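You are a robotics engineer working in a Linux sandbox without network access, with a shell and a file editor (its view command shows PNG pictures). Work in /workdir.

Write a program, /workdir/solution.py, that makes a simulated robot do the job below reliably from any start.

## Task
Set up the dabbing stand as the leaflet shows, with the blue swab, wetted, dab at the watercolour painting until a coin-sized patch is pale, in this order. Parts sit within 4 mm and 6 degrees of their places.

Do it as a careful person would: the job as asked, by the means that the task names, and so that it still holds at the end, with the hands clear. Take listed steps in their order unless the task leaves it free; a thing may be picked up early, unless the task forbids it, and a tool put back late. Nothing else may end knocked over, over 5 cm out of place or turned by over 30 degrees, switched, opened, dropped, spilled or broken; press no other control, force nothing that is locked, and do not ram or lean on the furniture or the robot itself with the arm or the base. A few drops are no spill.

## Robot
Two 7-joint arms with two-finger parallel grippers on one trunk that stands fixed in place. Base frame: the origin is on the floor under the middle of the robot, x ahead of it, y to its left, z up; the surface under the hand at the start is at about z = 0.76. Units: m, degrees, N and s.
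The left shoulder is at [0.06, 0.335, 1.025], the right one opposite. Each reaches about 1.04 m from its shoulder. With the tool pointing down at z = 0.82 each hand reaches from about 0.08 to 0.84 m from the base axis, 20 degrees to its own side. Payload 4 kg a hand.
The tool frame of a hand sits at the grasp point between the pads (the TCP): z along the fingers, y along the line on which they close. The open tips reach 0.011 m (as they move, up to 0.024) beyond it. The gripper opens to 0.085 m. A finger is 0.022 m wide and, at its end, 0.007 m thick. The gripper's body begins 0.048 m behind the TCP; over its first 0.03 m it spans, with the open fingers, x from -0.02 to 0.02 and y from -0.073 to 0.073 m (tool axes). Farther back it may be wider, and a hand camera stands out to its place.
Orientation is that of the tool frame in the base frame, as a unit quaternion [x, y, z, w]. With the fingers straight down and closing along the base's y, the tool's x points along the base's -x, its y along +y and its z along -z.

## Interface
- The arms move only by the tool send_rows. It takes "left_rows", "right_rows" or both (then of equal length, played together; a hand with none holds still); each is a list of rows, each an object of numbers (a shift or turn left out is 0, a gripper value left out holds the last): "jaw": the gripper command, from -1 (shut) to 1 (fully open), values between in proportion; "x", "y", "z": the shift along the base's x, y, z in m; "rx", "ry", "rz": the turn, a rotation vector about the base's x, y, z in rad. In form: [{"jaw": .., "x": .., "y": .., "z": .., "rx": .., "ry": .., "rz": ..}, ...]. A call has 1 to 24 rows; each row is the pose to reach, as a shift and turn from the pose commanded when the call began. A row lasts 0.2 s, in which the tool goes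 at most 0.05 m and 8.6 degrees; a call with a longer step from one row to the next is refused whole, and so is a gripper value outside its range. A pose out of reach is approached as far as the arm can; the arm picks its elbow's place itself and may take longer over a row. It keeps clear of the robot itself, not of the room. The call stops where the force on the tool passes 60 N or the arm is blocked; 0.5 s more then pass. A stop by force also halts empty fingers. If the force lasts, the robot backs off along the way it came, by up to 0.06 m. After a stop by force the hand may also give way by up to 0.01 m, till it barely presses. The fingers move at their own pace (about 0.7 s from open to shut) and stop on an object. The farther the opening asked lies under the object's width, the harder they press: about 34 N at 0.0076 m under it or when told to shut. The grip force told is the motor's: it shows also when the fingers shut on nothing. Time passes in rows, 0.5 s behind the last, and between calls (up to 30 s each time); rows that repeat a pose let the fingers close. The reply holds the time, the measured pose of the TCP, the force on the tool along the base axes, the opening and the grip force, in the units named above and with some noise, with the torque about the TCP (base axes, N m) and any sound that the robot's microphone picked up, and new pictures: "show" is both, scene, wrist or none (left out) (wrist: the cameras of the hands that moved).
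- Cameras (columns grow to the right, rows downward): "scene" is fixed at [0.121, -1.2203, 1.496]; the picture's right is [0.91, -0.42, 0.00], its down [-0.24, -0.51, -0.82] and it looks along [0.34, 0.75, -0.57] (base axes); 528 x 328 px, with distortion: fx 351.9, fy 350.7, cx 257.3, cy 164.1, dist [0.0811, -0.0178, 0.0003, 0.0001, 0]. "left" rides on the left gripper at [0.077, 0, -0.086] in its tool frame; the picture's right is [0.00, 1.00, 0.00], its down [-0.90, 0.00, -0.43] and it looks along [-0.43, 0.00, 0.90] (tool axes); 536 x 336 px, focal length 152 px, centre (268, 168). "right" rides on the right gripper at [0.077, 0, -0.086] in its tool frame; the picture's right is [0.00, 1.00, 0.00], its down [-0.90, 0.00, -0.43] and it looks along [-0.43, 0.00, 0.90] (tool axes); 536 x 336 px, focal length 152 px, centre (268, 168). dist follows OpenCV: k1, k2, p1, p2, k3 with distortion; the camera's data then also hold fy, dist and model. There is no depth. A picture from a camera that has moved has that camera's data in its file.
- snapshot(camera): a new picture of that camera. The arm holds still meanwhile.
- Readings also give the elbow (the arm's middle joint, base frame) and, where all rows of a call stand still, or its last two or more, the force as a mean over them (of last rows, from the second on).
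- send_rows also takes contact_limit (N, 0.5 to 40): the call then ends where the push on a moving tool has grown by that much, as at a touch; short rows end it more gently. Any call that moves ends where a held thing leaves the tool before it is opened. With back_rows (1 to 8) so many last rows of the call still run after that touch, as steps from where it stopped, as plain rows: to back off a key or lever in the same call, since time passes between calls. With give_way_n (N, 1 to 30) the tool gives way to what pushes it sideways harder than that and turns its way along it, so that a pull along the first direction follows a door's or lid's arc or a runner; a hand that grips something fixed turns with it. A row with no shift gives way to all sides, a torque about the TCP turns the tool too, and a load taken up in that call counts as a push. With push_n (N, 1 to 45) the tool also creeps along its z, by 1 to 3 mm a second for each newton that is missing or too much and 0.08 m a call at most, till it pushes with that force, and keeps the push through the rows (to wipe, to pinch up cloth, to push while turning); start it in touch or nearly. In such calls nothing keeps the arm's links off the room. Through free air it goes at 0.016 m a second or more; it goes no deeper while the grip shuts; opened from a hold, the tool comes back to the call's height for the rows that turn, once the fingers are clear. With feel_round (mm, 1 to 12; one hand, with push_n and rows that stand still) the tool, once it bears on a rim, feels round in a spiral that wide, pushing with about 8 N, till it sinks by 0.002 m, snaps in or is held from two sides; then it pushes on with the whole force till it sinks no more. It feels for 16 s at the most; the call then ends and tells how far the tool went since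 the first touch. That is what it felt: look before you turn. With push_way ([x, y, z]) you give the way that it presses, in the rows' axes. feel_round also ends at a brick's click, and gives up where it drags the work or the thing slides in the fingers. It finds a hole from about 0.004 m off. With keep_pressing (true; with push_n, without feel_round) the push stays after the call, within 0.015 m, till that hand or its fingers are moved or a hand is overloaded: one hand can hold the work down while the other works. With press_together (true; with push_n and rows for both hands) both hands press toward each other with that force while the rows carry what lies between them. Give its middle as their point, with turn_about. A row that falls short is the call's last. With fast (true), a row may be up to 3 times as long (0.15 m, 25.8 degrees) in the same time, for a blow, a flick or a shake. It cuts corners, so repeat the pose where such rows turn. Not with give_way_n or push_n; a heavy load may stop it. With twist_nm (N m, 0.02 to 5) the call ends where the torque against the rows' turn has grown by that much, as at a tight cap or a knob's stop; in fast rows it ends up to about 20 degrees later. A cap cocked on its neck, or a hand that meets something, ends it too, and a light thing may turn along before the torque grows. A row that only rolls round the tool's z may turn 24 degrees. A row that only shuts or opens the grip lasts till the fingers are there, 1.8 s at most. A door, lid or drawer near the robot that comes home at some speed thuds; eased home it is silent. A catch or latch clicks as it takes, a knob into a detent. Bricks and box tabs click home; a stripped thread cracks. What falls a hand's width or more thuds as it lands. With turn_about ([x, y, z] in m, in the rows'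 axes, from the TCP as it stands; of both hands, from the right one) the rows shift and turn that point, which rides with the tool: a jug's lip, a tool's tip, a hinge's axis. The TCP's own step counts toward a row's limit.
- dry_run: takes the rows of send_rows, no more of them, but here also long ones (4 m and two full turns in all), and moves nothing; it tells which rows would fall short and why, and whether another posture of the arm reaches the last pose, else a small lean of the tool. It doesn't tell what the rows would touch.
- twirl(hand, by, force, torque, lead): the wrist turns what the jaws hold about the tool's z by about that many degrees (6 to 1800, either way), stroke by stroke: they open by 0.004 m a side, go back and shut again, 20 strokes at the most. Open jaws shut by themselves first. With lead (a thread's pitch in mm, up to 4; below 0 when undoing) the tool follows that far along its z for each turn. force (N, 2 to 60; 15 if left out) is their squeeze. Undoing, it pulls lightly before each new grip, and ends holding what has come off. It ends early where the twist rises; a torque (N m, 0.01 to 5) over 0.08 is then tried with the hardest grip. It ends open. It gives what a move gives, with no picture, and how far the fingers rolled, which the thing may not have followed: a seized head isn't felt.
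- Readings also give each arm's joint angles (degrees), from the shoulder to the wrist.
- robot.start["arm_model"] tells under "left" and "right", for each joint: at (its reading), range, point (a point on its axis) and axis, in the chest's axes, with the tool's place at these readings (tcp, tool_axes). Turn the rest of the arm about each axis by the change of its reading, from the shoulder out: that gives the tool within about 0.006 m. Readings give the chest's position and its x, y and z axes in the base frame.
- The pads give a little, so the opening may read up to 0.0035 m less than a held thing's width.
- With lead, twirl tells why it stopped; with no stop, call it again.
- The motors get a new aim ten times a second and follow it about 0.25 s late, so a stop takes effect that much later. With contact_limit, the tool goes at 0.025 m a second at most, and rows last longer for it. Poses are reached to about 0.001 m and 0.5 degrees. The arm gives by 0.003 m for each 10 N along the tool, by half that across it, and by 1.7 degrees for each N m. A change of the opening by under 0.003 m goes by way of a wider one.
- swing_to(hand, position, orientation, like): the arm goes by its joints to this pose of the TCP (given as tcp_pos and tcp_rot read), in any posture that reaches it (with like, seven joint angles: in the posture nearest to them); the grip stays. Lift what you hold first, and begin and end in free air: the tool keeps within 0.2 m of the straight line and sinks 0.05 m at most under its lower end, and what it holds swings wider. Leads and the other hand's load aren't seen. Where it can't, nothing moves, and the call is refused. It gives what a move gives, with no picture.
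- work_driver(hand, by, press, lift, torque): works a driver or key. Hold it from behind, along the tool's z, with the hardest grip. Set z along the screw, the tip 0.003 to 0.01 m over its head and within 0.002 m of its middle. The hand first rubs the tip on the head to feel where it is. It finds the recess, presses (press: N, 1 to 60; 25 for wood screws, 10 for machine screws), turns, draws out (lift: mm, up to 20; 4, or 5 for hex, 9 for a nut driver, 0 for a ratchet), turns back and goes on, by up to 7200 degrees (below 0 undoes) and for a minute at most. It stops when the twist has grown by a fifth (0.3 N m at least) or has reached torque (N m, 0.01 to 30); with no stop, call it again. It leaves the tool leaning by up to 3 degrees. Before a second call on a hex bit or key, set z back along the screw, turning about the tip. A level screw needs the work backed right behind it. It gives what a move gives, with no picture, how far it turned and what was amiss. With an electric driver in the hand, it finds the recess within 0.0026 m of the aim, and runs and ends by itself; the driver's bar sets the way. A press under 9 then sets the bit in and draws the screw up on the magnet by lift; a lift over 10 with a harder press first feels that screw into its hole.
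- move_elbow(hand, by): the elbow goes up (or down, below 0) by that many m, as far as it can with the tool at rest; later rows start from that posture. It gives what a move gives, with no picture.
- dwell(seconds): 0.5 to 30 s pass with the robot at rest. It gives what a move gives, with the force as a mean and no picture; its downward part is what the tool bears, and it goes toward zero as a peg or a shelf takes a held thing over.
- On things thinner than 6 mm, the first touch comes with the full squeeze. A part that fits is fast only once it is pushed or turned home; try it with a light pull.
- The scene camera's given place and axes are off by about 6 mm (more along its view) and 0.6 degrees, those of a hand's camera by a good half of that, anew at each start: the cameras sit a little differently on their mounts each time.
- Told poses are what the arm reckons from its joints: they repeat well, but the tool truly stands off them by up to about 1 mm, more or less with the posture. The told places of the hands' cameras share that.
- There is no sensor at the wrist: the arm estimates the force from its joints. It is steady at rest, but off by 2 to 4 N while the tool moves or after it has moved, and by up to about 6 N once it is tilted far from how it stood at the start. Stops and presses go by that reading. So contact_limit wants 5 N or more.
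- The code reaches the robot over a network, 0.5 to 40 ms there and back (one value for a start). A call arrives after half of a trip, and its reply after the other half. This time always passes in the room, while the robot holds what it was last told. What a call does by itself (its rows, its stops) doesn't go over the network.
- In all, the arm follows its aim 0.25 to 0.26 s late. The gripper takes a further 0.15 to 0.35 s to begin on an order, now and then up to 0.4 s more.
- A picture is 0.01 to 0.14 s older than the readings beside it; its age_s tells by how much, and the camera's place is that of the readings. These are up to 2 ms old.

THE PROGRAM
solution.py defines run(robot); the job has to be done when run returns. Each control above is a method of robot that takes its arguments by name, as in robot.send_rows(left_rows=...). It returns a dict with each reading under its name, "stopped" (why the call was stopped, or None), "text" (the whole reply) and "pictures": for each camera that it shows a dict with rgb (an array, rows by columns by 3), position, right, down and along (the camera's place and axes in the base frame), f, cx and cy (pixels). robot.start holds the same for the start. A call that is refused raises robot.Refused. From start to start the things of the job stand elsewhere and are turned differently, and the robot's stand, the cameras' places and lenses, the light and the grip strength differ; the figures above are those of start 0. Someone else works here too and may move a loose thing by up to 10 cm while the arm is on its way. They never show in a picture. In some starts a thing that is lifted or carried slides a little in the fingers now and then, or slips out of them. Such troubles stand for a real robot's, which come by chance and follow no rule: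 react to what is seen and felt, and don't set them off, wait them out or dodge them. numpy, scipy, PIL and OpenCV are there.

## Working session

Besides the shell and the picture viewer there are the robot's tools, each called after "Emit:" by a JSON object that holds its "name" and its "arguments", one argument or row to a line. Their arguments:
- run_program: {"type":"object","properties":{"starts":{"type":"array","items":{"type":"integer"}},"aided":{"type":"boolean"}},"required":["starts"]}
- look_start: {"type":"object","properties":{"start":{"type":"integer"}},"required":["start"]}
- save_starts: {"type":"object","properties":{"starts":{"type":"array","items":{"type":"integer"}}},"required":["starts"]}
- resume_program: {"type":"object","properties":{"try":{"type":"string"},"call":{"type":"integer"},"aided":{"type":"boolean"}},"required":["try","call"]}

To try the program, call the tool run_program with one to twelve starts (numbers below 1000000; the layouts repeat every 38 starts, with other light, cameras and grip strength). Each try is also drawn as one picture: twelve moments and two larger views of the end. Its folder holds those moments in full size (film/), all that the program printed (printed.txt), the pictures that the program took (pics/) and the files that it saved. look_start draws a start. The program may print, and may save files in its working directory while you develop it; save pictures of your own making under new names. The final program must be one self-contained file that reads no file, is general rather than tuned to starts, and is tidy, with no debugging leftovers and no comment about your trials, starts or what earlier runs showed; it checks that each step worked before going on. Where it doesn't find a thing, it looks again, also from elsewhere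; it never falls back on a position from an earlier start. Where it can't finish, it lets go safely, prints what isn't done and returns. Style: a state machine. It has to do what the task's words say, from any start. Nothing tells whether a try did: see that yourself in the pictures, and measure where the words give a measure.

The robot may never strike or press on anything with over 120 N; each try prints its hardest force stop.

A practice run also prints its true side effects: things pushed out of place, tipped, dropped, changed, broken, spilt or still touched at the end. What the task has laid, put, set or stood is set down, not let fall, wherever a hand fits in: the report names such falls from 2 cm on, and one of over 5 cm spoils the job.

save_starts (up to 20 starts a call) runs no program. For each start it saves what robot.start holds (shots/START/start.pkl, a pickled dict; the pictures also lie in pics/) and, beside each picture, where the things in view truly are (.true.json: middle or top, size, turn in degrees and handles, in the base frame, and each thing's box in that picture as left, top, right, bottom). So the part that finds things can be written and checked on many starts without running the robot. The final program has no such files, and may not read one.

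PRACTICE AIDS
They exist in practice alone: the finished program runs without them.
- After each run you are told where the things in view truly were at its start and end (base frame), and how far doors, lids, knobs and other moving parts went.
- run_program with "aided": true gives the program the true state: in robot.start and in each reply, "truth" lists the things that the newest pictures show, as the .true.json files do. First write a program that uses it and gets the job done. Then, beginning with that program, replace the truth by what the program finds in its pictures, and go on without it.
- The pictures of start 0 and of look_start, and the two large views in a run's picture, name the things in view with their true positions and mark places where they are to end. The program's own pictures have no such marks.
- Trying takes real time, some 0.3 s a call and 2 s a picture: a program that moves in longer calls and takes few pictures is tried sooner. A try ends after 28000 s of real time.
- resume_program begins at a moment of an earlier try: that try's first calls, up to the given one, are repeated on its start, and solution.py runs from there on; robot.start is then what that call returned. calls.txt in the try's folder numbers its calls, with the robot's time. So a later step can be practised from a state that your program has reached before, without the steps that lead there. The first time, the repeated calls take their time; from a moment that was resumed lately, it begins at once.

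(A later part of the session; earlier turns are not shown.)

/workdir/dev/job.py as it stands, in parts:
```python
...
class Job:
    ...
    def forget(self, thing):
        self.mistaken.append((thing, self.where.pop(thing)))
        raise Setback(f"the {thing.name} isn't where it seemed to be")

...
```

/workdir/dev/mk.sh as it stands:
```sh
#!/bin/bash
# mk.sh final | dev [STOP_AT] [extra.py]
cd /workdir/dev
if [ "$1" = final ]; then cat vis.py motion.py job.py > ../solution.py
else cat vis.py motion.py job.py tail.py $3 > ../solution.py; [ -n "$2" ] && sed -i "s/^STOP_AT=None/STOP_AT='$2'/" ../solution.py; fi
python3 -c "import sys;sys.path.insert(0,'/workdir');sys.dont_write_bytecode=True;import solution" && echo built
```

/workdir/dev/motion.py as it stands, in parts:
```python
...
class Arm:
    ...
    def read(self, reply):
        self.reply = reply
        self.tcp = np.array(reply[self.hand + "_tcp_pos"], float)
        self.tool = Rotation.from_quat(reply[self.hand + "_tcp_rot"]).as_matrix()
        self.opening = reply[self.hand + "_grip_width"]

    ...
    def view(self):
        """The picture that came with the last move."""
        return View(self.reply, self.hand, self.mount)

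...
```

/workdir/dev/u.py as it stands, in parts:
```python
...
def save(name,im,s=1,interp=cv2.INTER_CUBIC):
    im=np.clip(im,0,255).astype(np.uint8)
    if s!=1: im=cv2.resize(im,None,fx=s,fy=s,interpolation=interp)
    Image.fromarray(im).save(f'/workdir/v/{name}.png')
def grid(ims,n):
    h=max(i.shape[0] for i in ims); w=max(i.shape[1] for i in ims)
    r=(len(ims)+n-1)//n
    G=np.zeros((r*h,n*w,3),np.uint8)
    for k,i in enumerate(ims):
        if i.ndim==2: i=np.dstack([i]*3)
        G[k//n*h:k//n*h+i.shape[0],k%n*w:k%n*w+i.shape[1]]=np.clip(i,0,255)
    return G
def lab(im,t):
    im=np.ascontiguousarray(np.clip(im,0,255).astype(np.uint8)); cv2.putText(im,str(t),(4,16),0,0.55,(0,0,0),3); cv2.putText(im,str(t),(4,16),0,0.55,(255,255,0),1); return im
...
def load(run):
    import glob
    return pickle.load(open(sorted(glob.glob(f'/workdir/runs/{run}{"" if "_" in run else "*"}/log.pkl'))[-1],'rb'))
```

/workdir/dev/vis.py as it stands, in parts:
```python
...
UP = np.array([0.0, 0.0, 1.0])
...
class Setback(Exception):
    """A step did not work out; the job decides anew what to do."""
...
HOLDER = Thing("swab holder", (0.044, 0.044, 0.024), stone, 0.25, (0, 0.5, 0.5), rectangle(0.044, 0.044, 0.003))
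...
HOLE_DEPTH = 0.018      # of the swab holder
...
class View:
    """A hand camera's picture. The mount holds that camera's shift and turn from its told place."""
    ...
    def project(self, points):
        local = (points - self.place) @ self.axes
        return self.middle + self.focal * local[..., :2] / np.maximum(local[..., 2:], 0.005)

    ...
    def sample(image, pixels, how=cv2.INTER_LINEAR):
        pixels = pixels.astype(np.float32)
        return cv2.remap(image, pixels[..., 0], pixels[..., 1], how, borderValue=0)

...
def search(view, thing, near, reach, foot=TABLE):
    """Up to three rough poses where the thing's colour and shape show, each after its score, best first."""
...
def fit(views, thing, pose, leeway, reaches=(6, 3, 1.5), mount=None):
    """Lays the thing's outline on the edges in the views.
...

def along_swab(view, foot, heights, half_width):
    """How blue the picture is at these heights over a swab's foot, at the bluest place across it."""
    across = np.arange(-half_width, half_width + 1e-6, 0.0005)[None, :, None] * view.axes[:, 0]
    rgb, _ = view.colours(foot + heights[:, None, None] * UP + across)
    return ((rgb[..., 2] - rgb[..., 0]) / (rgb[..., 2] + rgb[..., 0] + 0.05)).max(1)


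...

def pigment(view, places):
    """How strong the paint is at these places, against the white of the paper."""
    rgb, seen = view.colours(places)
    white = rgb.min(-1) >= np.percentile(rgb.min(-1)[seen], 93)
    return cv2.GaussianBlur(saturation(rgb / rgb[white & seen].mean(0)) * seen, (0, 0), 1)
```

```bash
cd /workdir/dev; cat job.py
```

```text
# ---------------------------------------------------------------- the job

CARRY_HEIGHT = TABLE + 0.075    # of the foot of what is carried: over the cups in the stand
FINGER_ROOM = 0.020             # by which the fingers open wider than a part

# Places to look from: x, y toward the arm's own side, z, yaw toward that side, tilt.
NEAR_LOOKOUTS = ((0.40, 0.22, 1.06, 0, 0), (0.46, 0.04, 1.06, 20, 0), (0.34, 0.42, 1.08, 45, 0))
FAR_LOOKOUTS = ((0.56, 0.20, 1.08, 0, 15), (0.56, 0.02, 1.06, 0, 15), (0.48, 0.42, 1.10, 30, 15))

SWAB_TILT = 35.0        # the fingers slant, so that they hold the stick alone and the camera sees the tip
SWAB_HOLD = 0.040       # from the swab's foot to the fingertips
STICK = 0.0028          # its thickness
DAB_PITCH, PATCH_RADIUS = 0.00305, 0.0135
DAB_DEPTH, DAB_LIFT = 0.0005, 0.004
PALE = 0.45             # the share of the colour that has to be gone
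COIN = 0.022            # the least width of the pale patch
MAP_CELL = 0.001


def dab_rounds():
    """Seven interleaved rounds of dabs that together cover the patch evenly, as offsets from its middle."""
    rounds = [[] for _ in range(7)]
    for i in range(-6, 7):
        for j in range(-6, 7):
            offset = DAB_PITCH * (i * heading(0) + j * heading(60))
            if np.linalg.norm(offset) < PATCH_RADIUS:
                rounds[(i + 3 * j) % 7].append(offset)
    return [short_tour(offsets, PATCH_RADIUS * heading(137 * k)) for k, offsets in enumerate(rounds)]


def short_tour(points, start):
    rest, tour = list(points), [start]
    while rest:
        tour.append(rest.pop(int(np.argmin([apart(point, tour[-1]) for point in rest]))))
    return tour[1:]


@dataclass
class Load:
    """What a hand holds."""
    thing: object
    width: float
    taken: Stance           # where the hand closed on it
    offset: np.ndarray      # from the TCP to a part's top or the swab's foot, in the axes of the hand's heading
    yaw: float = 0.0        # the hand's yaw for setting it in
    mark: float = 0.0       # its height as the camera saw it at first, to tell a slide by
    slide: float = 0.0

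    def place_for(self, stance_place, yaw):
        return stance_place + about_z(yaw) @ self.offset - self.slide * UP

    def stance_for(self, place, yaw):
        return Stance(place - self.place_for(np.zeros(3), yaw), yaw, self.taken.tilt)


class Job:
    """A state machine: each state does one step, checks it, and returns the next state."""

    def __init__(self, robot):
        self.robot = robot
        self.left, self.right = Arm(robot, "left"), Arm(robot, "right")
        self.arm = None         # the arm at work; the other one is parked
        self.ready = False
        self.where = {}
        self.mistaken = []
        self.calibrated = set()
        self.seated = []
        self.stand_checked = False
        self.load = None
        self.patch = self.patch_stance = self.patch_before = None
        self.rounds = dab_rounds()
        self.touch_ups = 0
        self.paper = TABLE + PAINTING.height
        self.swab_yaws = {}
        self.swab_used = self.swab_out = self.pale = False
        self.setbacks = Counter()

    def run(self):
        state = self.get_ready
        while state:
            try:
                state = state()
            except (Setback, self.robot.Refused) as trouble:
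                print(f"{state.__name__}: {trouble}")
                step = state.__name__, len(self.seated)
                self.setbacks[step] += 1
                state = self.decide if self.setbacks[step] <= 5 else self.give_up

    # ---- shared steps

    def use(self, arm):
        """Parks the other arm and brings this one home."""
        if self.arm not in (None, arm):
            self.arm.withdraw(self.arm.parked)
        self.arm = arm
        arm.go_home()
        return arm

    def seat(self, part, stand=None):
        stand = self.where[STAND] if stand is None else stand
        return np.r_[placed(np.r_[SEATS[part], part.height - SEAT_DEPTH], stand), stand[3]]

    def look_for(self, thing, arms, lookouts):
        """Looks from one place after the other till the thing shows."""
        for k in range(len(lookouts)):
            x, y, z, yaw, tilt = lookouts[(k + sum(other is thing for other, _ in self.mistaken)) % len(lookouts)]
            for arm in arms:
                view = self.use(arm).look(Stance(np.array([x, y * arm.side, z]), yaw * arm.side, tilt))
                self.note(view, [thing])
                if thing in self.where:
                    return
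        self.mistaken.clear()
        raise Setback(f"the {thing.name} is nowhere to be seen")

    def note(self, view, things, scores=None):
        """Keeps the best sighting of each thing within reach of the hands."""
        scores = {} if scores is None else scores
        for thing in things:
            for score, pose in search(view, thing, view.place + 0.1 * heading(0), 0.45):
                if thing is STAND:
                    result = self.fit_stand(view, pose, (0, 180))
                    score, pose = result.match * result.good, result.pose
                far = min(apart(pose, arm.shoulder) for arm in (self.left, self.right))
                known = any(other is thing and apart(pose, place) < 0.025 for other, place in self.mistaken)
                if score > scores.get(thing, 0) and far < (0.74 if thing in SEATS else 0.9) and not known:
                    scores[thing], self.where[thing] = score, pose

    def forget(self, thing):
        self.mistaken.append((thing, self.where.pop(thing)))
        raise Setback(f"the {thing.name} isn't where it seemed to be")

    def fit_stand(self, view, pose, flips=(0,)):
        fits = []
        for flip in flips:
            guess = pose + [0, 0, 0, flip]
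            clear = view.without(part.bulk(self.seat(part, guess)) for part in self.seated)
            fits.append(fit([clear], STAND, guess, (0.02, 0.0005, 8), (8, 4, 2, 1.5)))
        return max(fits, key=lambda result: result.match)

    def watch_stand(self, view):
        """Measures the stand anew, also where it was moved; tells how far that is from where it was."""
        known = self.where[STAND]
        result = self.fit_stand(view, known)
        if result.match < 0.8:
            others = [self.fit_stand(view, pose, (0, 180)) for _, pose in search(view, STAND, known, 0.14)]
            result = max([result] + others, key=lambda each: each.match * each.good)
        if not result.good:
            raise Setback("the stand isn't where it was")
        self.where[STAND] = np.r_[result.pose[:2], TABLE + STAND.height, result.pose[3]]
        return apart(known, result.pose)

    def sits(self, view, part):
        seat = self.seat(part)
        result = fit([view], part, seat, (0.01, 0.0003, 10), (4, 2, 1.5))
        square_on = part.is_round or abs(wrapped(result.pose[3] - seat[3], 180)) < 4
        return result.good and apart(result.pose, seat) < 0.003 and square_on

    def holding(self):
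        return abs(self.arm.opening - self.load.width) < 0.0025

    # ---- states: getting ready

    def decide(self):
        if self.load:
            self.arm.follow([self.arm.aim], contact_limit=40)
            if not self.holding():
                print(f"The {self.load.thing.name if self.load.thing else 'swab'} has left the fingers.")
                self.load = None
        if not self.ready:
            return self.get_ready
        if self.load and self.load.thing:
            return self.seat_part
        if len(self.calibrated) < 2:
            return self.calibrate
        if len(self.seated) < len(SEATS):
            return self.return_swab if self.load else self.pick_part
        if not self.stand_checked:
            return self.check_stand
        if self.patch is None:
            return self.choose_patch
        if self.rounds:
            return self.wet_swab if self.load else self.take_swab
        if not self.pale and self.touch_ups <= 3:
            return self.check_patch
        return self.return_swab if self.load else self.finish

    def get_ready(self):
        scores = {}
        for arm in (self.left, self.right):
            arm.withdraw(arm.home)
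        for arm in (self.left, self.right):
            self.use(arm)
            self.note(arm.look(arm.home.at(1.06), opening=0.085), [STAND, *SEATS], scores)
        self.ready = True
        return self.decide

    def calibrate(self):
        """Finds how a hand's camera truly sits, from views of the stand with the hand turned round."""
        arm = self.left if self.right in self.calibrated else self.right
        if STAND not in self.where:
            self.look_for(STAND, (self.right, self.left), NEAR_LOOKOUTS)
        self.use(arm)
        views = []
        for twist, height in ((15, 0.20), (15, 0.115), (100, 0.14), (180, 0.115)):
            stand = self.where[STAND]
            views.append(arm.look(arm.within_reach(Stance(at_height(stand, TABLE + height), arm.yaw_at(stand, twist)))))
            if len(views) == 1:
                try:
                    self.watch_stand(views[0])
                except Setback:
                    self.forget(STAND)
        result = fit(views, STAND, self.where[STAND], (0.02, 0.0005, 8), (12, 6, 3, 1.5), arm.mount)
        if result.match < 0.8:
            raise Setback("the views of the stand don't agree")
        arm.mount = result.mount
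        self.where[STAND] = np.r_[result.pose[:2], TABLE + STAND.height, result.pose[3]]
        self.calibrated.add(arm)
        return self.decide

    # ---- states: setting up the stand

    def crowding(self, stance, width, neighbours):
        """By how much the open fingers come too near the neighbours."""
        half, tip = (width + FINGER_ROOM) / 2, tip_reach(width)
        points = np.vstack([box_corners((-x, 0, x), (-half - y, half + y), (tip - z,)) for x, y, z in
                            ((0.011, 0, 0), (0.011, 0.008, 0), (0.014, 0.015, 0.02), (0.02, 0.028, 0.04))])
        points = stance.place + points @ stance.axes.T
        gaps = [0.012]
        for thing, pose in neighbours:
            beside = thing.beyond((points - pose[:3]) @ about_z(pose[3]))
            gaps.append(np.maximum(beside, 3 * (points[:, 2] - pose[2])).min())
        return 0.012 - min(gaps)

    def grasp_stance(self, part, pose, yaw, tilt):
        quarters = 0 if part.is_round else round((yaw - pose[3]) / 90)
        width = part.size[0 if quarters % 2 else 1]
        tips = pose[:3] - UP * (part.grip_depth - 0.011 * abs(math.sin(math.radians(tilt))))
        return Stance(tips, yaw, tilt).backed(tip_reach(width)), width

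    def plan_grasp(self, arm, part, pose):
        """The yaw to take the part with, the yaw to set it in with, and the hand's tilt."""
        seat = self.seat(part)
        seated = [(other, self.seat(other)) for other in self.seated]
        loose = [(other, self.where[other]) for other in (STAND, *SEATS)
                 if other in self.where and other is not part and other not in self.seated]

        def choices(target, tilt, neighbours):
            for yaw in target[3] + np.arange(-720, 721, 15 if part.is_round else 90):
                stance, width = self.grasp_stance(part, target, yaw, tilt)
                if 5 <= arm.twist_of(stance) <= 230 and 0.246 < arm.stretch(stance) < 0.725:
                    camera = stance.place + 0.077 * stance.axes[:, 0]
                    yield stance, width, (abs(arm.twist_of(stance) - 50) / 2 + 2000 * max(0.23 - camera[0], 0)
                                          + 15000 * self.crowding(stance, width, neighbours))

        options = []
        for tilt in (0.0, -12.0):
            puts = list(choices(seat, tilt, seated))
            for take, width, cost in choices(pose, tilt, loose + seated):
                fitting = [(cost + more + abs(put.yaw - take.yaw) / 4 + 10 * abs(tilt) + 600 * width, take, put)
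                           for put, same, more in puts if same == width]
                options += sorted(fitting, key=lambda option: option[0])[:2]
        for _, take, put in sorted(options, key=lambda option: option[0])[:30]:
            carry = take.place[2] + CARRY_HEIGHT - (pose[2] - part.height)
            if arm.can_pass([take.shifted(0.06 * UP), take, take.at(carry), put.at(carry), put, put.at(carry)]):
                return take.yaw, put.yaw, take.tilt
        raise Setback(f"the {arm.hand} arm finds no way to take the {part.name} to its recess")

    def pick_part(self):
        part = next(each for each in SEATS if each not in self.seated)
        if part not in self.where:
            self.look_for(part, (self.right, self.left), NEAR_LOOKOUTS)
        pose, seat = self.where[part], self.seat(part)
        arms = sorted((self.right, self.left), key=lambda each: max(apart(pose, each.shoulder),
                                                                    apart(seat, each.shoulder)))
        other_arm = self.setbacks["pick_part", len(self.seated)] >= 4 and apart(pose, arms[1].shoulder) < 0.72
        arm = self.use(arms[other_arm])
        for _ in range(4):
            yaw = arm.yaw_at(pose, 35)
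            above = arm.look(arm.within_reach(Stance(at_height(pose, TABLE + 0.17) + 0.04 * heading(yaw), yaw)))
            pose = self.sight_part(above, part, pose)
            take_yaw, put_yaw, tilt = self.plan_grasp(arm, part, pose)
            take, width = self.grasp_stance(part, pose, take_yaw, tilt)
            close = arm.look(take.at(pose[2] + 0.05), opening=width + FINGER_ROOM)
            result = fit([above, close], part, pose, (0.02, 0.006, 8))
            if not result.good:
                continue
            pose = self.where[part] = result.pose
            take_yaw += 0 if part.is_round else wrapped(pose[3] - take_yaw, 90)
            take, width = self.grasp_stance(part, pose, take_yaw, tilt)
            if self.close_on(arm, part, pose, take, width):
                self.load.yaw = put_yaw
                return self.seat_part
        raise Setback(f"the {part.name} could not be taken")

    def sight_part(self, view, part, rough):
        """The part's pose from above; notes where its neighbours stand too."""
        for other in SEATS:
            if other is not part and other not in self.seated:
                for _, pose in search(view, other, rough, 0.13)[:1]:
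                    self.where[other] = fit([view], other, pose, (0.02, 0.003, 15)).pose
        for _, pose in search(view, part, rough, 0.13):
            result = fit([view], part, pose, (0.02, 0.003, 15))
            if result.good:
                self.where[part] = result.pose
                return result.pose
        return self.forget(part)

    def close_on(self, arm, part, pose, take, width):
        """Comes down round the part and takes it, if it still stands there; else rises again."""
        arm.go(take.at(pose[2] + tip_reach(width) + 0.006))
        if arm.go(take.shifted(at_height(arm.aim.place - arm.tcp, 0)), step=0.005, contact_limit=10, look=True):
< truncated lines 312-348 >
...d.yaw, 90)
            view = arm.look(load.stance_for(at_height(seat, top), load.yaw), step=0.035)
            if self.watch_stand(view.without([part.bulk(self.watch_load(view))])) < 0.01:
                break
        seat = self.seat(part)
        load.yaw += 0 if part.is_round else wrapped(seat[3] - load.yaw, 90)
        goal = load.stance_for(seat[:3], load.yaw)
        arm.go(goal.shifted(0.05 * UP))
        if arm.go(goal.shifted((SEAT_DEPTH + 0.008) * UP), step=0.005, contact_limit=8):
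            lag = at_height(arm.aim.place - arm.tcp, 0)
            arm.go(goal.shifted(lag - 0.004 * UP), step=0.003, contact_limit=7, look=True)
        if self.height_over(seat) > 0.003:
            arm.follow([arm.aim] * 3, push_n=10, feel_round=4, look=True)
        if self.height_over(seat) > 0.003:
            raise Setback(f"the {part.name} doesn't go into its recess")
        arm.grip(load.width + 0.012)
        self.load, self.where[part] = None, seat
        view = arm.look(arm.aim.at(seat[2] + 0.055), step=0.025)
        self.watch_stand(view.without([part.bulk(seat)]))
        if not self.sits(view, part):
            raise Setback(f"the {part.name} doesn't sit in its recess")
        self.seated.append(part)
        print(f"The {part.name} sits in its recess.")
        return self.decide

    def height_over(self, seat):
        arm = self.arm
        self.watch_load(arm.view() if arm.reply["pictures"] else arm.look(contact_limit=40))
        if not self.holding():
            raise Setback("the part is no longer held")
        return self.load.place_for(arm.tcp, arm.aim.yaw)[2] - seat[2]

    def check_stand(self):
        """Looks whether every part still sits, and takes up again any that doesn't."""
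        stand = self.where[STAND]
        arm = self.use(self.left if self.load else self.arm)
        for twist in (20, 110):
            yaw = arm.yaw_at(stand, twist)
            view = arm.look(arm.within_reach(Stance(at_height(stand, TABLE + 0.19) + 0.04 * heading(yaw), yaw)))
            self.watch_stand(view)
            astray = [part for part in self.seated if not self.sits(view, part)]
            if not astray:
                self.stand_checked = True
                return self.decide
        self.seated = [part for part in self.seated if part not in astray]
        raise Setback("out of place: " + ", ".join(part.name for part in astray))

    # ---- states: dabbing

    def choose_patch(self):
        """Picks the stretch of the painting that is most evenly coloured and has nothing lying on it."""
        self.where.pop(PAINTING, None)
        self.look_for(PAINTING, (self.right,), FAR_LOOKOUTS)
        arm, painting = self.right, self.where[PAINTING]
        view = arm.look(arm.within_reach(Stance(at_height(painting, TABLE + 0.13), arm.yaw_at(painting, 20))))
        found = search(view, PAINTING, painting, 0.04)
        if not found:
            self.forget(PAINTING)
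        painting = found[0][1]
        places = painting[:3] + square(0.11, MAP_CELL)
        disc = np.uint8(np.linalg.norm(square(PATCH_RADIUS + 0.007, MAP_CELL), axis=-1) < PATCH_RADIUS + 0.007)
        strength = pigment(view, places)
        merit = cv2.erode(strength, disc) + 0.3 * cv2.filter2D(strength, -1, disc / disc.sum())
        merit -= 8 * np.maximum(np.linalg.norm((places - self.left.shoulder)[..., :2], axis=-1) - 0.86, 0)
        merit[PAINTING.beyond((places - painting[:3]) @ about_z(painting[3])) > -0.025] = -np.inf
        patch = places[np.unravel_index(merit.argmax(), merit.shape)]
        self.patch_stance = arm.within_reach(Stance(at_height(patch, TABLE + 0.055), arm.yaw_at(patch, 20)))
        self.patch_before = pigment(arm.look(self.patch_stance), patch + square(0.08, MAP_CELL))
        self.patch = patch
        return self.decide

    def sight_holder(self, arm, height):
        """The holder's pose, seen from above with the TCP that far over the table."""
        if HOLDER not in self.where:
            self.look_for(HOLDER, (arm,), FAR_LOOKOUTS)
        rough = self.where[HOLDER]
        yaw = arm.yaw_at(rough, 15)
        view = arm.look(arm.within_reach(Stance(at_height(rough, TABLE + height) - 0.03 * heading(yaw), yaw, 8)))
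        for _, pose in search(view, HOLDER, rough, 0.12):
            result = fit([view], HOLDER, pose, (0.02, 0.0005, 15))
            if result.good:
                self.where[HOLDER] = result.pose
                return view
        return self.forget(HOLDER)

    def take_swab(self):
        arm = self.use(self.left)
        for _ in range(3):
            above = self.sight_holder(arm, 0.14)
            holder = self.where[HOLDER]
            if not swab_stands(above, holder[:3] - HOLE_DEPTH * UP):
                self.forget(HOLDER)
            yaw = arm.yaw_at(holder, 10)
            hold = UP * SWAB_HOLD + pointing(yaw, SWAB_TILT) @ [0.002, 0, -0.023]
            take = Stance(holder[:3] - HOLE_DEPTH * UP + hold, yaw, SWAB_TILT)
            close = arm.look(take.backed(0.05), opening=0.03)
            result = fit([above, close], HOLDER, holder, (0.01, 0.0005, 8), (4, 2, 1.5))
            foot = at_height(result.pose, TABLE + HOLDER.height - HOLE_DEPTH)
            if result.good and swab_stands(close, foot):
                break
        else:
            raise Setback("the swab could not be made out")
        self.where[HOLDER] = result.pose
        take = Stance(foot + hold, yaw, SWAB_TILT)
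        arm.go(take.backed(0.025))
        if arm.go(take.shifted(arm.aim.place - arm.tcp), step=0.005, contact_limit=8):
            arm.grip(0.0)
        if abs(arm.opening - STICK) > 0.0012:
            arm.grip(0.03)
            arm.go(take.backed(0.06))
            raise Setback("the fingers didn't close on the swab's stick")
        self.load = Load(None, STICK, Stance(arm.tcp, yaw, SWAB_TILT), (foot - arm.tcp) @ about_z(yaw) * [1, 0, 1])
        self.swab_out, self.swab_yaws, self.load.mark = True, {}, COTTON
        arm.go(arm.aim.shifted(0.03 * UP), step=0.008)
        self.load.mark = self.watch_swab(arm.look()) + COTTON
        self.load.slide = 0.0
        return self.wet_swab

    def watch_swab(self, view):
        """Notes how far the swab has slid in the fingers."""
        arm, load = self.arm, self.load
        end = stick_end(view, arm.tcp + about_z(arm.aim.yaw) @ load.offset) if self.holding() else None
        if end is None:
            raise Setback("the swab isn't seen in the fingers")
        if abs(load.mark - end - load.slide) > 0.0012:
            load.slide = load.mark - end
        return end - load.mark

    def carry_swab(self, goal, station, lowest):
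        """Brings the swab's foot over the goal, with a yaw at which the arm can also lower it there."""
        arm, load = self.arm, self.load
        height = CARRY_HEIGHT + 0.01
        risen = arm.aim.at(max(arm.aim.place[2], load.stance_for(height * UP, 0).place[2]))

        def awkwardness(stance):
            low = stance.shifted((lowest - height) * UP)
            return (abs(arm.twist_of(stance) - 15) + 3000 * max(0.33 - arm.stretch(low), 0)
                    + 3000 * max(0.2 - low.wrist[0], 0) + 3000 * max(arm.stretch(stance) - 0.71, 0))

        twists = self.swab_yaws.get(station) or range(-10, 140, 10)
        for stance in sorted((load.stance_for(at_height(goal, height), arm.yaw_at(goal, twist)) for twist in twists),
                             key=awkwardness):
            if arm.can_pass([risen, stance, stance.shifted((lowest - height) * UP)]):
                return arm.look(risen, stance)
        arm.go_home()
        raise Setback("the swab can't be brought there")

    def wet_swab(self):
        """Rinses a used swab in the yellow cup, and wets it in the blue one."""
        arm = self.left if self.arm is self.left else self.use(self.left)
        for cup, plunges in ((YELLOW_CUP, 2), (BLUE_CUP, 1))[not self.swab_used:]:
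            seat = self.seat(cup)
            floor = seat[2] - cup.height
            view = self.carry_swab(seat, cup, floor + 0.02)
            self.watch_swab(view)
            result = fit([view], cup, seat, (0.01, 0.0005, 0), (4, 2, 1.5))
            if result.match < 0.45 or apart(result.pose, seat) > 0.005:
                self.stand_checked = False
                raise Setback(f"the {cup.name} isn't where it was")
            over = arm.aim
            deep = self.load.stance_for(at_height(seat, floor + 0.02), over.yaw)
            stir, drained = 0.011 * deep.axes[:, 1], deep.shifted(0.023 * UP)
            plunge = [deep, deep, deep.shifted(stir), deep.shifted(-stir), deep, drained, drained]
            arm.follow([drained] + plunge * plunges + [drained, over])
        return self.dab

    def feel_paper(self, spot):
        """Lowers the swab in small steps till the hand sinks no more; returns the stance where it just touches."""
        arm, load = self.arm, self.load
        start = load.stance_for(at_height(spot, self.paper + 0.002), arm.aim.yaw)
        arm.go(start.shifted(0.012 * UP))
        if not arm.go(start, step=0.002, contact_limit=7):
            self.paper = load.place_for(arm.tcp, arm.aim.yaw)[2]
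            arm.go(arm.aim.shifted(0.02 * UP))
            raise Setback("the swab met the paper early")
        heights = [arm.tcp[2]]
        while len(heights) < 4 or heights[-4] - heights[-1] > 0.00045:
            if len(heights) > 30:
                raise Setback("the swab doesn't meet the paper")
            arm.follow([arm.aim.shifted(-0.00025 * UP), arm.aim.shifted(-0.0005 * UP)])
            heights.append(arm.tcp[2])
        self.paper = load.place_for(arm.tcp, arm.aim.yaw)[2]
        return start.at(heights[-1])

    def dab(self):
        """One round of light, straight dabs; the swab moves sideways only while it is lifted."""
        arm, offsets = self.arm, self.rounds[0]
        self.watch_swab(self.carry_swab(self.patch + offsets[0], PAINTING, self.paper - 0.004))
        self.swab_used = True
        middle = self.feel_paper(self.patch + offsets[0]).shifted(-offsets[0])
        arm.follow([middle.shifted(offsets.pop(0) + DAB_LIFT * UP)] * 2)
        profile = (DAB_LIFT, DAB_LIFT, 0.0008, -DAB_DEPTH, -DAB_DEPTH, 0.001, DAB_LIFT, DAB_LIFT)
        while offsets:
            batch, offsets[:] = offsets[:3], offsets[3:]
            if not arm.follow([middle.shifted(offset + z * UP) for offset in batch for z in profile], contact_limit=9):
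                break
        early = bool(arm.reply["stopped"])
        if not offsets:
            self.rounds.pop(0)
        arm.go(arm.aim.shifted(0.02 * UP))
        if early or not self.holding():
            raise Setback("a dab did not go as it should")
        return self.wet_swab if self.rounds else self.check_patch

    def check_patch(self):
        """Compares the patch with how it looked before, and plans more dabs where colour is left."""
        arm = self.use(self.right)
        places = square(0.08, MAP_CELL)
        radius = np.linalg.norm(places, axis=-1)
        view = arm.look(self.patch_stance.at(TABLE + 0.13), self.patch_stance)
        left = pigment(view, self.patch + places) / np.maximum(self.patch_before, 0.05)
        gone = 1 - left / np.median(left[(radius > 0.02) & (radius < 0.026)])
        pale = (gone > PALE) & (radius < 0.02)
        width = 2 * MAP_CELL * math.sqrt(pale.sum() / math.pi)
        middle = places[pale].mean(0) if width > COIN / 2 else np.zeros(3)
        core = np.linalg.norm(places - middle, axis=-1) < COIN / 2 - 0.001
        self.pale = width >= COIN and pale[core].mean() > 0.95
        print(f"The pale patch is {1000 * width:.0f} mm wide; {gone[core].mean():.0%} of its colour is gone.")
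        self.touch_ups += 1
        if not self.pale and self.touch_ups <= 3:
            for offsets in dab_rounds():
                self.rounds.append([offset for offset in offsets if np.linalg.norm(offset) < COIN / 2 and
                                    gone[np.linalg.norm(places - middle - offset, axis=-1) < 0.002].mean() < PALE])
            coloured = [offset for offsets in self.rounds for offset in offsets]
            self.rounds = [short_tour(coloured[k:k + 8], middle) for k in range(0, len(coloured), 8)]
        return self.decide

    def return_swab(self):
        arm, load = self.use(self.left), self.load
        above = self.sight_holder(arm, 0.14)
        holder = self.where[HOLDER]
        yaw = arm.yaw_at(holder, 10)
        close = arm.look(load.stance_for(holder[:3] + 0.03 * UP - 0.02 * heading(yaw), yaw))
        self.watch_swab(close)
        result = fit([above, close], HOLDER, holder, (0.01, 0.0005, 8), (4, 2, 1.5))
        if not result.good:
            raise Setback("the holder could not be made out")
        foot = at_height(result.pose, TABLE + HOLDER.height - HOLE_DEPTH)
        goal = load.stance_for(foot, yaw)
        for offset in [np.zeros(3)] + [0.0017 * heading(yaw + 60 * k) for k in (0, 3, 1, 4, 2, 5)]:
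            arm.go(goal.shifted(offset + (HOLE_DEPTH + 0.012) * UP))
            arm.go(goal.shifted(offset + (HOLE_DEPTH + 0.004) * UP), step=0.003, contact_limit=7)
            lag = at_height(arm.aim.place - arm.tcp, 0)
            arm.go(goal.shifted(offset + lag + 0.0005 * UP), step=0.002, contact_limit=6)
            if arm.tcp[2] < goal.place[2] + 0.006:
                break
        else:
            raise Setback("the swab doesn't go into its holder")
        arm.grip(0.03)
        self.load = None
        self.swab_out = not swab_stands(arm.look(arm.aim.backed(0.05), step=0.02), foot)
        self.stand_checked = False
        return self.decide

    # ---- states: ending

    def give_up(self):
        """Sets down what is held, where it was taken."""
        if self.load:
            arm, load = self.left if self.load.thing is None else self.arm, self.load
            try:
                if arm is not self.arm:
                    self.use(arm)
                arm.withdraw(arm.within_reach(load.taken.at(TABLE + 0.16)))
                arm.go(load.taken.shifted(0.05 * UP))
                arm.go(load.taken.shifted(-0.005 * UP), step=0.003, contact_limit=7)
                arm.grip(max(load.width + 0.012, 0.03))
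                self.load = None
            except (Setback, self.robot.Refused) as trouble:
                print(f"Not done: setting down what is held ({trouble}).")
        return self.finish

    def finish(self):
        try:
            if self.arm:
                self.arm.withdraw(self.arm.parked)
        except self.robot.Refused as trouble:
            print(f"Not done: parking the hand ({trouble}).")
        undone = [f"the {part.name} isn't in the stand" for part in SEATS if part not in self.seated]
        undone += ["the patch isn't pale"] * (not self.pale) + ["the swab isn't back in its holder"] * self.swab_out
        print("Not done: " + "; ".join(undone) + "." if undone else "The job is done.")
        return None


def run(robot):
    Job(robot).run()
```

```bash
cd /workdir/dev; sed -n 308,352p job.py; cat u.py; cat t10.py
```

```text
    def close_on(self, arm, part, pose, take, width):
        """Comes down round the part and takes it, if it still stands there; else rises again."""
        arm.go(take.at(pose[2] + tip_reach(width) + 0.006))
        if arm.go(take.shifted(at_height(arm.aim.place - arm.tcp, 0)), step=0.005, contact_limit=10, look=True):
            result = fit([arm.view()], part, pose, (0.01, 0.0003, 8), (5, 3, 1.5))
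            if result.match > 0.5 and apart(result.pose, pose) < 0.003:
                arm.grip(0.0, look=True)
                offset = (pose[:3] - arm.tcp) @ about_z(take.yaw) * [1, 0, 1]
                self.load = Load(part, width, arm.aim, offset)
                if self.holding():
                    self.load.mark = self.part_in_hand(arm.view()).pose[2] - pose[2]
                    return True
                self.load = None
                arm.grip(width + FINGER_ROOM)
        arm.go(take.at(pose[2] + 0.06))
        return False

    def part_in_hand(self, view):
        """Fits the held part at the height where it shows best."""
        arm, load = self.arm, self.load
        yaw = arm.aim.yaw + 90 * (load.width != load.thing.size[1])
        pose = np.r_[load.place_for(arm.tcp, arm.aim.yaw), yaw]
        fits = [fit([view], load.thing, pose - [0, 0, lower, 0], (0.0, 0.01, 0.0), (3, 1.5))
                for lower in (0.0, 0.005, 0.010, 0.015)]
        return max(fits, key=lambda result: result.match)

    def watch_load(self, view):
        """Notes how far the part has slid in the fingers, and returns its pose."""
        arm, load = self.arm, self.load
        result = self.part_in_hand(view)
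        if result.match > 0.4:
            load.slide += load.place_for(arm.tcp, arm.aim.yaw)[2] + load.mark - result.pose[2]
        return result.pose

    def seat_part(self):
        arm, load = self.arm, self.load
        part, top = load.thing, CARRY_HEIGHT + load.thing.height
        arm.go(arm.aim.at(load.stance_for(top * UP, 0).place[2]), step=0.02)
        for _ in range(3):
            seat = self.seat(part)
            load.yaw += 0 if part.is_round else wrapped(seat[3] - load.yaw, 90)
            view = arm.look(load.stance_for(at_height(seat, top), load.yaw), step=0.035)
            if self.watch_stand(view.without([part.bulk(self.watch_load(view))])) < 0.01:
                break
        seat = self.seat(part)
import pickle, json, numpy as np, cv2
from PIL import Image
def start(i): return pickle.load(open(f'/workdir/shots/{i}/start.pkl','rb'))
def truth(i):
    d={}
    for c in ('scene','right','left'):
        for t in json.load(open(f'/workdir/shots/{i}/pics/000_{c}.true.json'))['things']:
            d.setdefault(t['name'],t)
    return d
def save(name,im,s=1,interp=cv2.INTER_CUBIC):
    im=np.clip(im,0,255).astype(np.uint8)
    if s!=1: im=cv2.resize(im,None,fx=s,fy=s,interpolation=interp)
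    Image.fromarray(im).save(f'/workdir/v/{name}.png')
def grid(ims,n):
    h=max(i.shape[0] for i in ims); w=max(i.shape[1] for i in ims)
    r=(len(ims)+n-1)//n
    G=np.zeros((r*h,n*w,3),np.uint8)
    for k,i in enumerate(ims):
        if i.ndim==2: i=np.dstack([i]*3)
        G[k//n*h:k//n*h+i.shape[0],k%n*w:k%n*w+i.shape[1]]=np.clip(i,0,255)
    return G
def lab(im,t):
    im=np.ascontiguousarray(np.clip(im,0,255).astype(np.uint8)); cv2.putText(im,str(t),(4,16),0,0.55,(0,0,0),3); cv2.putText(im,str(t),(4,16),0,0.55,(255,255,0),1); return im
def proj(p,P):
    d=np.asarray(P,float)-p['position']
    z=d@p['along']
    return np.stack([p['cx']+p['f']*(d@p['right'])/z, p['cy']+p['f']*(d@p['down'])/z],-1)
def ortho(p,c,yaw,z,w,h,res):
    a=np.radians(yaw); ex=np.array([np.cos(a),np.sin(a),0]); ey=np.array([-np.sin(a),np.cos(a),0])
    xs=(np.arange(int(w/res))+.5)*res-w/2; ys=-((np.arange(int(h/res))+.5)*res-h/2)
    P=np.array([c[0],c[1],z])+xs[None,:,None]*ex+ys[:,None,None]*ey
    uv=proj(p,P).astype(np.float32)
    return cv2.remap(np.asarray(p['rgb']),uv[...,0],uv[...,1],cv2.INTER_CUBIC)
def load(run):
    import glob
    return pickle.load(open(sorted(glob.glob(f'/workdir/runs/{run}{"" if "_" in run else "*"}/log.pkl'))[-1],'rb'))
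from u import *
from vis import *
np.set_printoptions(precision=3,suppress=True,linewidth=170)
def tp(o,n):
    t=[t for t in o['truth'] if t['name']==n][0]; return np.array([*t['centre'][:2],t.get('foot_top_z',[0,0])[1],t.get('yaw',0)])
for st in (1,8,14,26):
    L=load(f'014_start{st}')
    for t,o in L:
        if t in('far','swab far','swab near'):
            v=View(o,'left',np.zeros(6)); tr=tp(o,'stone swab holder'); F=search(v,HOLDER,v.place+[.1,0,0],.45)
            f=fit([v],HOLDER,F[0][1],(.02,.0005,15)) if F else None
            print(st,t,[(round(s,2),round(apart(p,tr),3)) for s,p in F],f and (round(f.match,2),(f.pose-tr)[:2],swab_stands(v,f.pose[:3]-.018*UP),np.median(along_swab(v,f.pose[:3]-.018*UP,np.arange(.025,.052,.001),.007))))
        if t=='paint far':
            v=View(o,'right',np.zeros(6)); print(st,t,search(v,PAINTING,v.place+[.1,0,0],.45))
for run in ('013_start0','013_start38','013_start76','013_start228'):
    for t,o in load(run):
        if t in('lift','dirty','clean'):
            v=View(o,'left',np.zeros(6)); R=Rotation.from_quat(o['left_tcp_rot']).as_matrix(); foot=np.array(o['left_tcp_pos'])-(UP*.04+R@[.002,0,-.023])
            if t=='lift': cal=-(np.argmax([np.mean(along_swab(v,foot+R[:,1]*d,np.arange(.018,.028,.001),0)) for d in np.arange(-.008,.008,.0005)])*.0005-.008)
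            foot=foot-cal*R[:,1]
            print(run,t,stick_end(v,foot),along_swab(v,foot,np.arange(0,.034,.003),.001))
```

```bash
cd /workdir/dev; cat > t11.py <<'E'
from u import *
from vis import *
np.set_printoptions(precision=2,suppress=True,linewidth=190)
def tp(o,n):
    t=[t for t in o['truth'] if t['name']==n][0]; return np.array([*t['centre'][:2],t.get('foot_top_z',[0,0])[1],t.get('yaw',0)])
ims=[]
for st in (1,8,14,26):
    L=load(f'014_start{st}')
    for t,o in L:
        if t in('swab far','swab near'):
            v=View(o,'left',np.zeros(6)); tr=tp(o,'stone swab holder')
            c=v.project(tr[:3]+UP*.02).round().astype(int)
            im=np.asarray(o['pictures']['left']['rgb']); im=cv2.copyMakeBorder(im,60,60,60,60,0)
            ims.append(lab(cv2.resize(im[c[1]+60-50:c[1]+60+50,c[0]+60-40:c[0]+60+40],None,fx=3,fy=3,interpolation=cv2.INTER_CUBIC),f'{st} {t}'))
for run in ('013_start0','013_start38','013_start76','013_start228'):
    seen=set()
    for t,o in load(run):
        if t in('lift','dirty') and t not in seen:
            seen.add(t)
            v=View(o,'left',np.zeros(6)); R=Rotation.from_quat(o['left_tcp_rot']).as_matrix(); foot=np.array(o['left_tcp_pos'])-(UP*.04+R@[.002,0,-.023])
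            c=v.project(foot+UP*.02).round().astype(int)
            im=np.asarray(o['pictures']['left']['rgb']); im=cv2.copyMakeBorder(im,60,60,60,60,0)
            ims.append(lab(cv2.resize(im[c[1]+60-30:c[1]+60+30,c[0]+60-24:c[0]+60+24],None,fx=5,fy=5,interpolation=cv2.INTER_CUBIC),f'{run[9:]} {t}'))
save('a',grid(ims,4))
E
python3 t11.py
```

```text
(no output)
```

View /workdir/v/a.png

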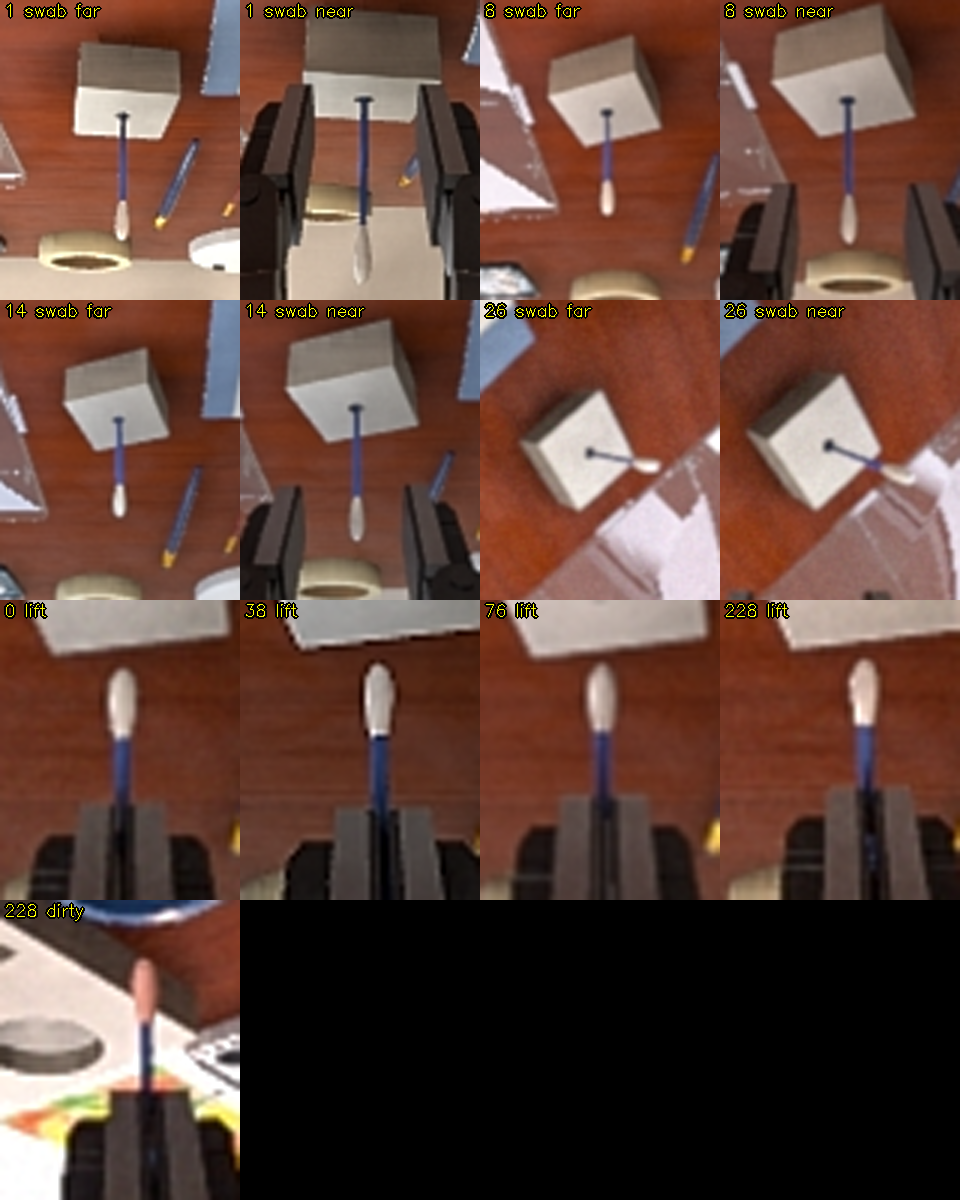

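```bash
cd /workdir/dev; python3 - <<'E'
s=open('vis.py').read()
a=s.index('def along_swab'); b=s.index('def pigment')
s=s[:a]+'''def along_swab(view, foot, heights, reach):
    """The colours at these heights over an upright swab's foot, every half pixel out to reach on each side."""
    pixels = view.project(foot + heights[:, None] * UP)
    along = (pixels[-1] - pixels[0]) / np.linalg.norm(pixels[-1] - pixels[0])
    across = np.arange(-reach, reach + 0.1, 0.5)[:, None] * [-along[1], along[0]]
    return view.sample(view.rgb, pixels[:, None] + across)


def swab_stands(view, foot):
    """Whether a thin line, bluer than what lies on either side, rises from this point."""
    red, _, blue_part = np.moveaxis(along_swab(view, foot, np.arange(0.024, 0.05, 0.001), 9), -1, 0)
    blueness = np.median((blue_part - red) / (blue_part + red + 0.05), 0)
    return np.max(blueness[9:-9] - np.maximum(blueness[:-18], blueness[18:])) > 0.06


def stick_end(view, foot):
    """How far over this point the held swab's bright cotton meets its dark stick; None if that isn't seen."""
    heights = np.arange(-0.004, 0.029, 0.00025)
    rgb = along_swab(view, foot, heights, 2.5)
    light = cv2.blur(rgb[..., :2].max(-1), (3, 1))
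    count = len(heights) - 32
    cotton = np.min([light[k:k + count] for k in range(0, 13, 4)], 0)
    stick = np.max([light[k:k + count] for k in range(20, 33, 4)], 0)
    fall = cotton - stick + 0.5 * (light[13:13 + count] - light[19:19 + count])
    row, column = np.unravel_index(fall.argmax(), fall.shape)
    return float(heights[row + 16]) if cotton[row, column] - stick[row, column] > 0.15 else None


'''+s[b:]
open('vis.py','w').write(s)
E
cat > t10.py <<'E'
from u import *
from vis import *
import vis
np.set_printoptions(precision=3,suppress=True,linewidth=170)
def tp(o,n):
    t=[t for t in o['truth'] if t['name']==n][0]; return np.array([*t['centre'][:2],t.get('foot_top_z',[0,0])[1],t.get('yaw',0)])
def sc(view,foot):
    red, _, blue_part = np.moveaxis(along_swab(view, foot, np.arange(0.024, 0.05, 0.001), 9), -1, 0)
    blueness = np.median((blue_part - red) / (blue_part + red + 0.05), 0)
    return round(float(np.max(blueness[9:-9] - np.maximum(blueness[:-18], blueness[18:]))),2)
for st in (1,8,14,26):
    L=load(f'014_start{st}')
    for t,o in L:
        if t in('far','swab far','swab near'):
            v=View(o,'left',np.zeros(6)); tr=tp(o,'stone swab holder'); F=search(v,HOLDER,v.place+[.1,0,0],.45)
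            f=fit([v],HOLDER,F[0][1],(.02,.0005,15)) if F else None
            print(st,t,f and (round(f.match,2),sc(v,f.pose[:3]-.018*UP),[sc(v,f.pose[:3]-.018*UP+[0,d,0]) for d in(-.013,.013)]))
for run in ('013_start0','013_start38','013_start76','013_start228'):
    out=[]
    for t,o in load(run):
        if t in('lift','dirty','clean'):
            v=View(o,'left',np.zeros(6)); R=Rotation.from_quat(o['left_tcp_rot']).as_matrix(); foot=np.array(o['left_tcp_pos'])-(UP*.04+R@[.002,0,-.023])
            if t=='lift':
                pr=along_swab(v,foot,np.arange(.004,.012,.001),14)[...,1].mean(0); d=(pr.argmax()*.5-14)
                px=v.project(np.array([foot+.008*UP,foot+.008*UP+.001*R[:,1]])); cal=d/np.linalg.norm(px[1]-px[0])*.001
            e=[stick_end(v,foot+s*cal*R[:,1]) for s in(1,-1)]
            out.append((t,[x and round(x*1000,1) for x in e]))
    print(run,round(cal,4),out)
E
python3 t10.py
```

```text
1 far (1.0, 0.11, [0.04, 0.19])
1 far (0.97, 0.17, [-0.01, -0.05])
1 swab far (1.0, 0.46, [0.01, 0.01])
1 swab near (0.77, 0.01, [0.07, 0.28])
8 far (1.0, 0.07, [0.04, 0.06])
8 far (1.0, 0.05, [0.01, -0.0])
8 swab far (1.0, 0.15, [0.07, 0.0])
8 swab near (0.98, 0.55, [0.02, 0.01])
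14 far (0.98, 0.1, [0.05, 0.1])
14 far (1.0, 0.18, [0.01, -0.01])
14 swab far (1.0, 0.32, [0.09, -0.0])
14 swab near (1.0, 0.57, [0.01, -0.01])
26 far (0.43, 0.01, [0.01, 0.02])
26 far (0.72, 0.0, [0.0, 0.0])
26 swab far (0.98, 0.03, [0.02, 0.0])
26 swab near (0.98, 0.06, [0.07, 0.01])
013_start0 0.0015 [('lift', [16.3, 16.5])]
013_start38 -0.001 [('lift', [16.0, 16.8])]
013_start76 0.0015 [('lift', [15.3, 15.3])]
013_start228 -0.0034 [('lift', [None, 13.8]), ('dirty', [16.5, 13.0]), ('clean', [16.5, 13.3]), ('dirty', [16.5, 13.0]), ('clean', [16.8, 13.0]), ('dirty', [16.3, 12.8]), ('clean', [16.8, 13.3])]
```

```bash
cd /workdir/dev; python3 - <<'E'
s=open('vis.py').read()
a=s.index('def swab_stands'); b=s.index('def pigment')
s=s[:a]+'''def blueness(rgb):
    return (rgb[..., 2] - rgb[..., 0]) / (rgb[..., 2] + rgb[..., 0] + 0.05)


def swab_stands(view, foot):
    """Whether a thin line, bluer than what lies on either side, rises from this point."""
    across = np.median(blueness(along_swab(view, foot, np.arange(0.024, 0.05, 0.001), 9)), 0)
    return np.max(across[9:-9] - np.maximum(across[:-18], across[18:])) > 0.12


def stick_end(view, foot):
    """How far over this point the held swab's bright cotton meets its dark blue stick; None if that isn't seen."""
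    heights = np.arange(-0.008, 0.029, 0.00025)
    rgb = cv2.blur(along_swab(view, foot, heights, 2), (3, 1))
    light, count = rgb[..., :2].max(-1), len(heights) - 32
    cotton = np.min([light[k:k + count] for k in range(0, 13, 4)], 0)
    stick = np.max([light[k:k + count] for k in range(20, 33, 4)], 0)
    step = (cotton - stick) * (blueness(rgb[28:28 + count]) > 0.03)
    fall = step + 0.5 * (light[13:13 + count] - light[19:19 + count]) * (step > 0.15)
    row, column = np.unravel_index(fall.argmax(), fall.shape)
    return float(heights[row + 16]) if step[row, column] > 0.15 else None


'''+s[b:]
open('vis.py','w').write(s)
s=open('job.py').read()
s=s.replace('''            if not swab_stands(above, holder[:3] - HOLE_DEPTH * UP):
                self.forget(HOLDER)
''','')
s=s.replace('''            if result.good and swab_stands(close, foot):
                break
        else:
            raise Setback("the swab could not be made out")
        self.where[HOLDER] = result.pose
''','''            if result.good:
                break
        else:
            raise Setback("the holder could not be made out")
        self.where[HOLDER] = result.pose
        if not swab_stands(close, foot):
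            self.forget(HOLDER)
''')
s=s.replace("return abs(self.arm.opening - self.load.width) < 0.0025","return abs(self.arm.opening - self.load.width) < min(0.0025, self.load.width / 2)")
open('job.py','w').write(s)
E
sed -i 's/^def sc.*/def sc(view,foot):\n    a=np.median(blueness(along_swab(view, foot, np.arange(0.024, 0.05, 0.001), 9)), 0); return round(float(np.max(a[9:-9] - np.maximum(a[:-18], a[18:]))),2)\ndef old(view,foot):/' t10.py; python3 t10.py | tail -4; ./mk.sh dev choose_patch
```

```text
013_start0 0.0015 [('lift', [16.3, 16.5])]
013_start38 -0.001 [('lift', [None, 16.8])]
013_start76 0.0015 [('lift', [15.3, 15.3])]
013_start228 -0.0034 [('lift', [None, 13.8]), ('dirty', [None, 13.0]), ('clean', [None, 13.3]), ('dirty', [None, 13.0]), ('clean', [None, 13.0]), ('dirty', [None, 12.8]), ('clean', [None, 13.3])]
built
```

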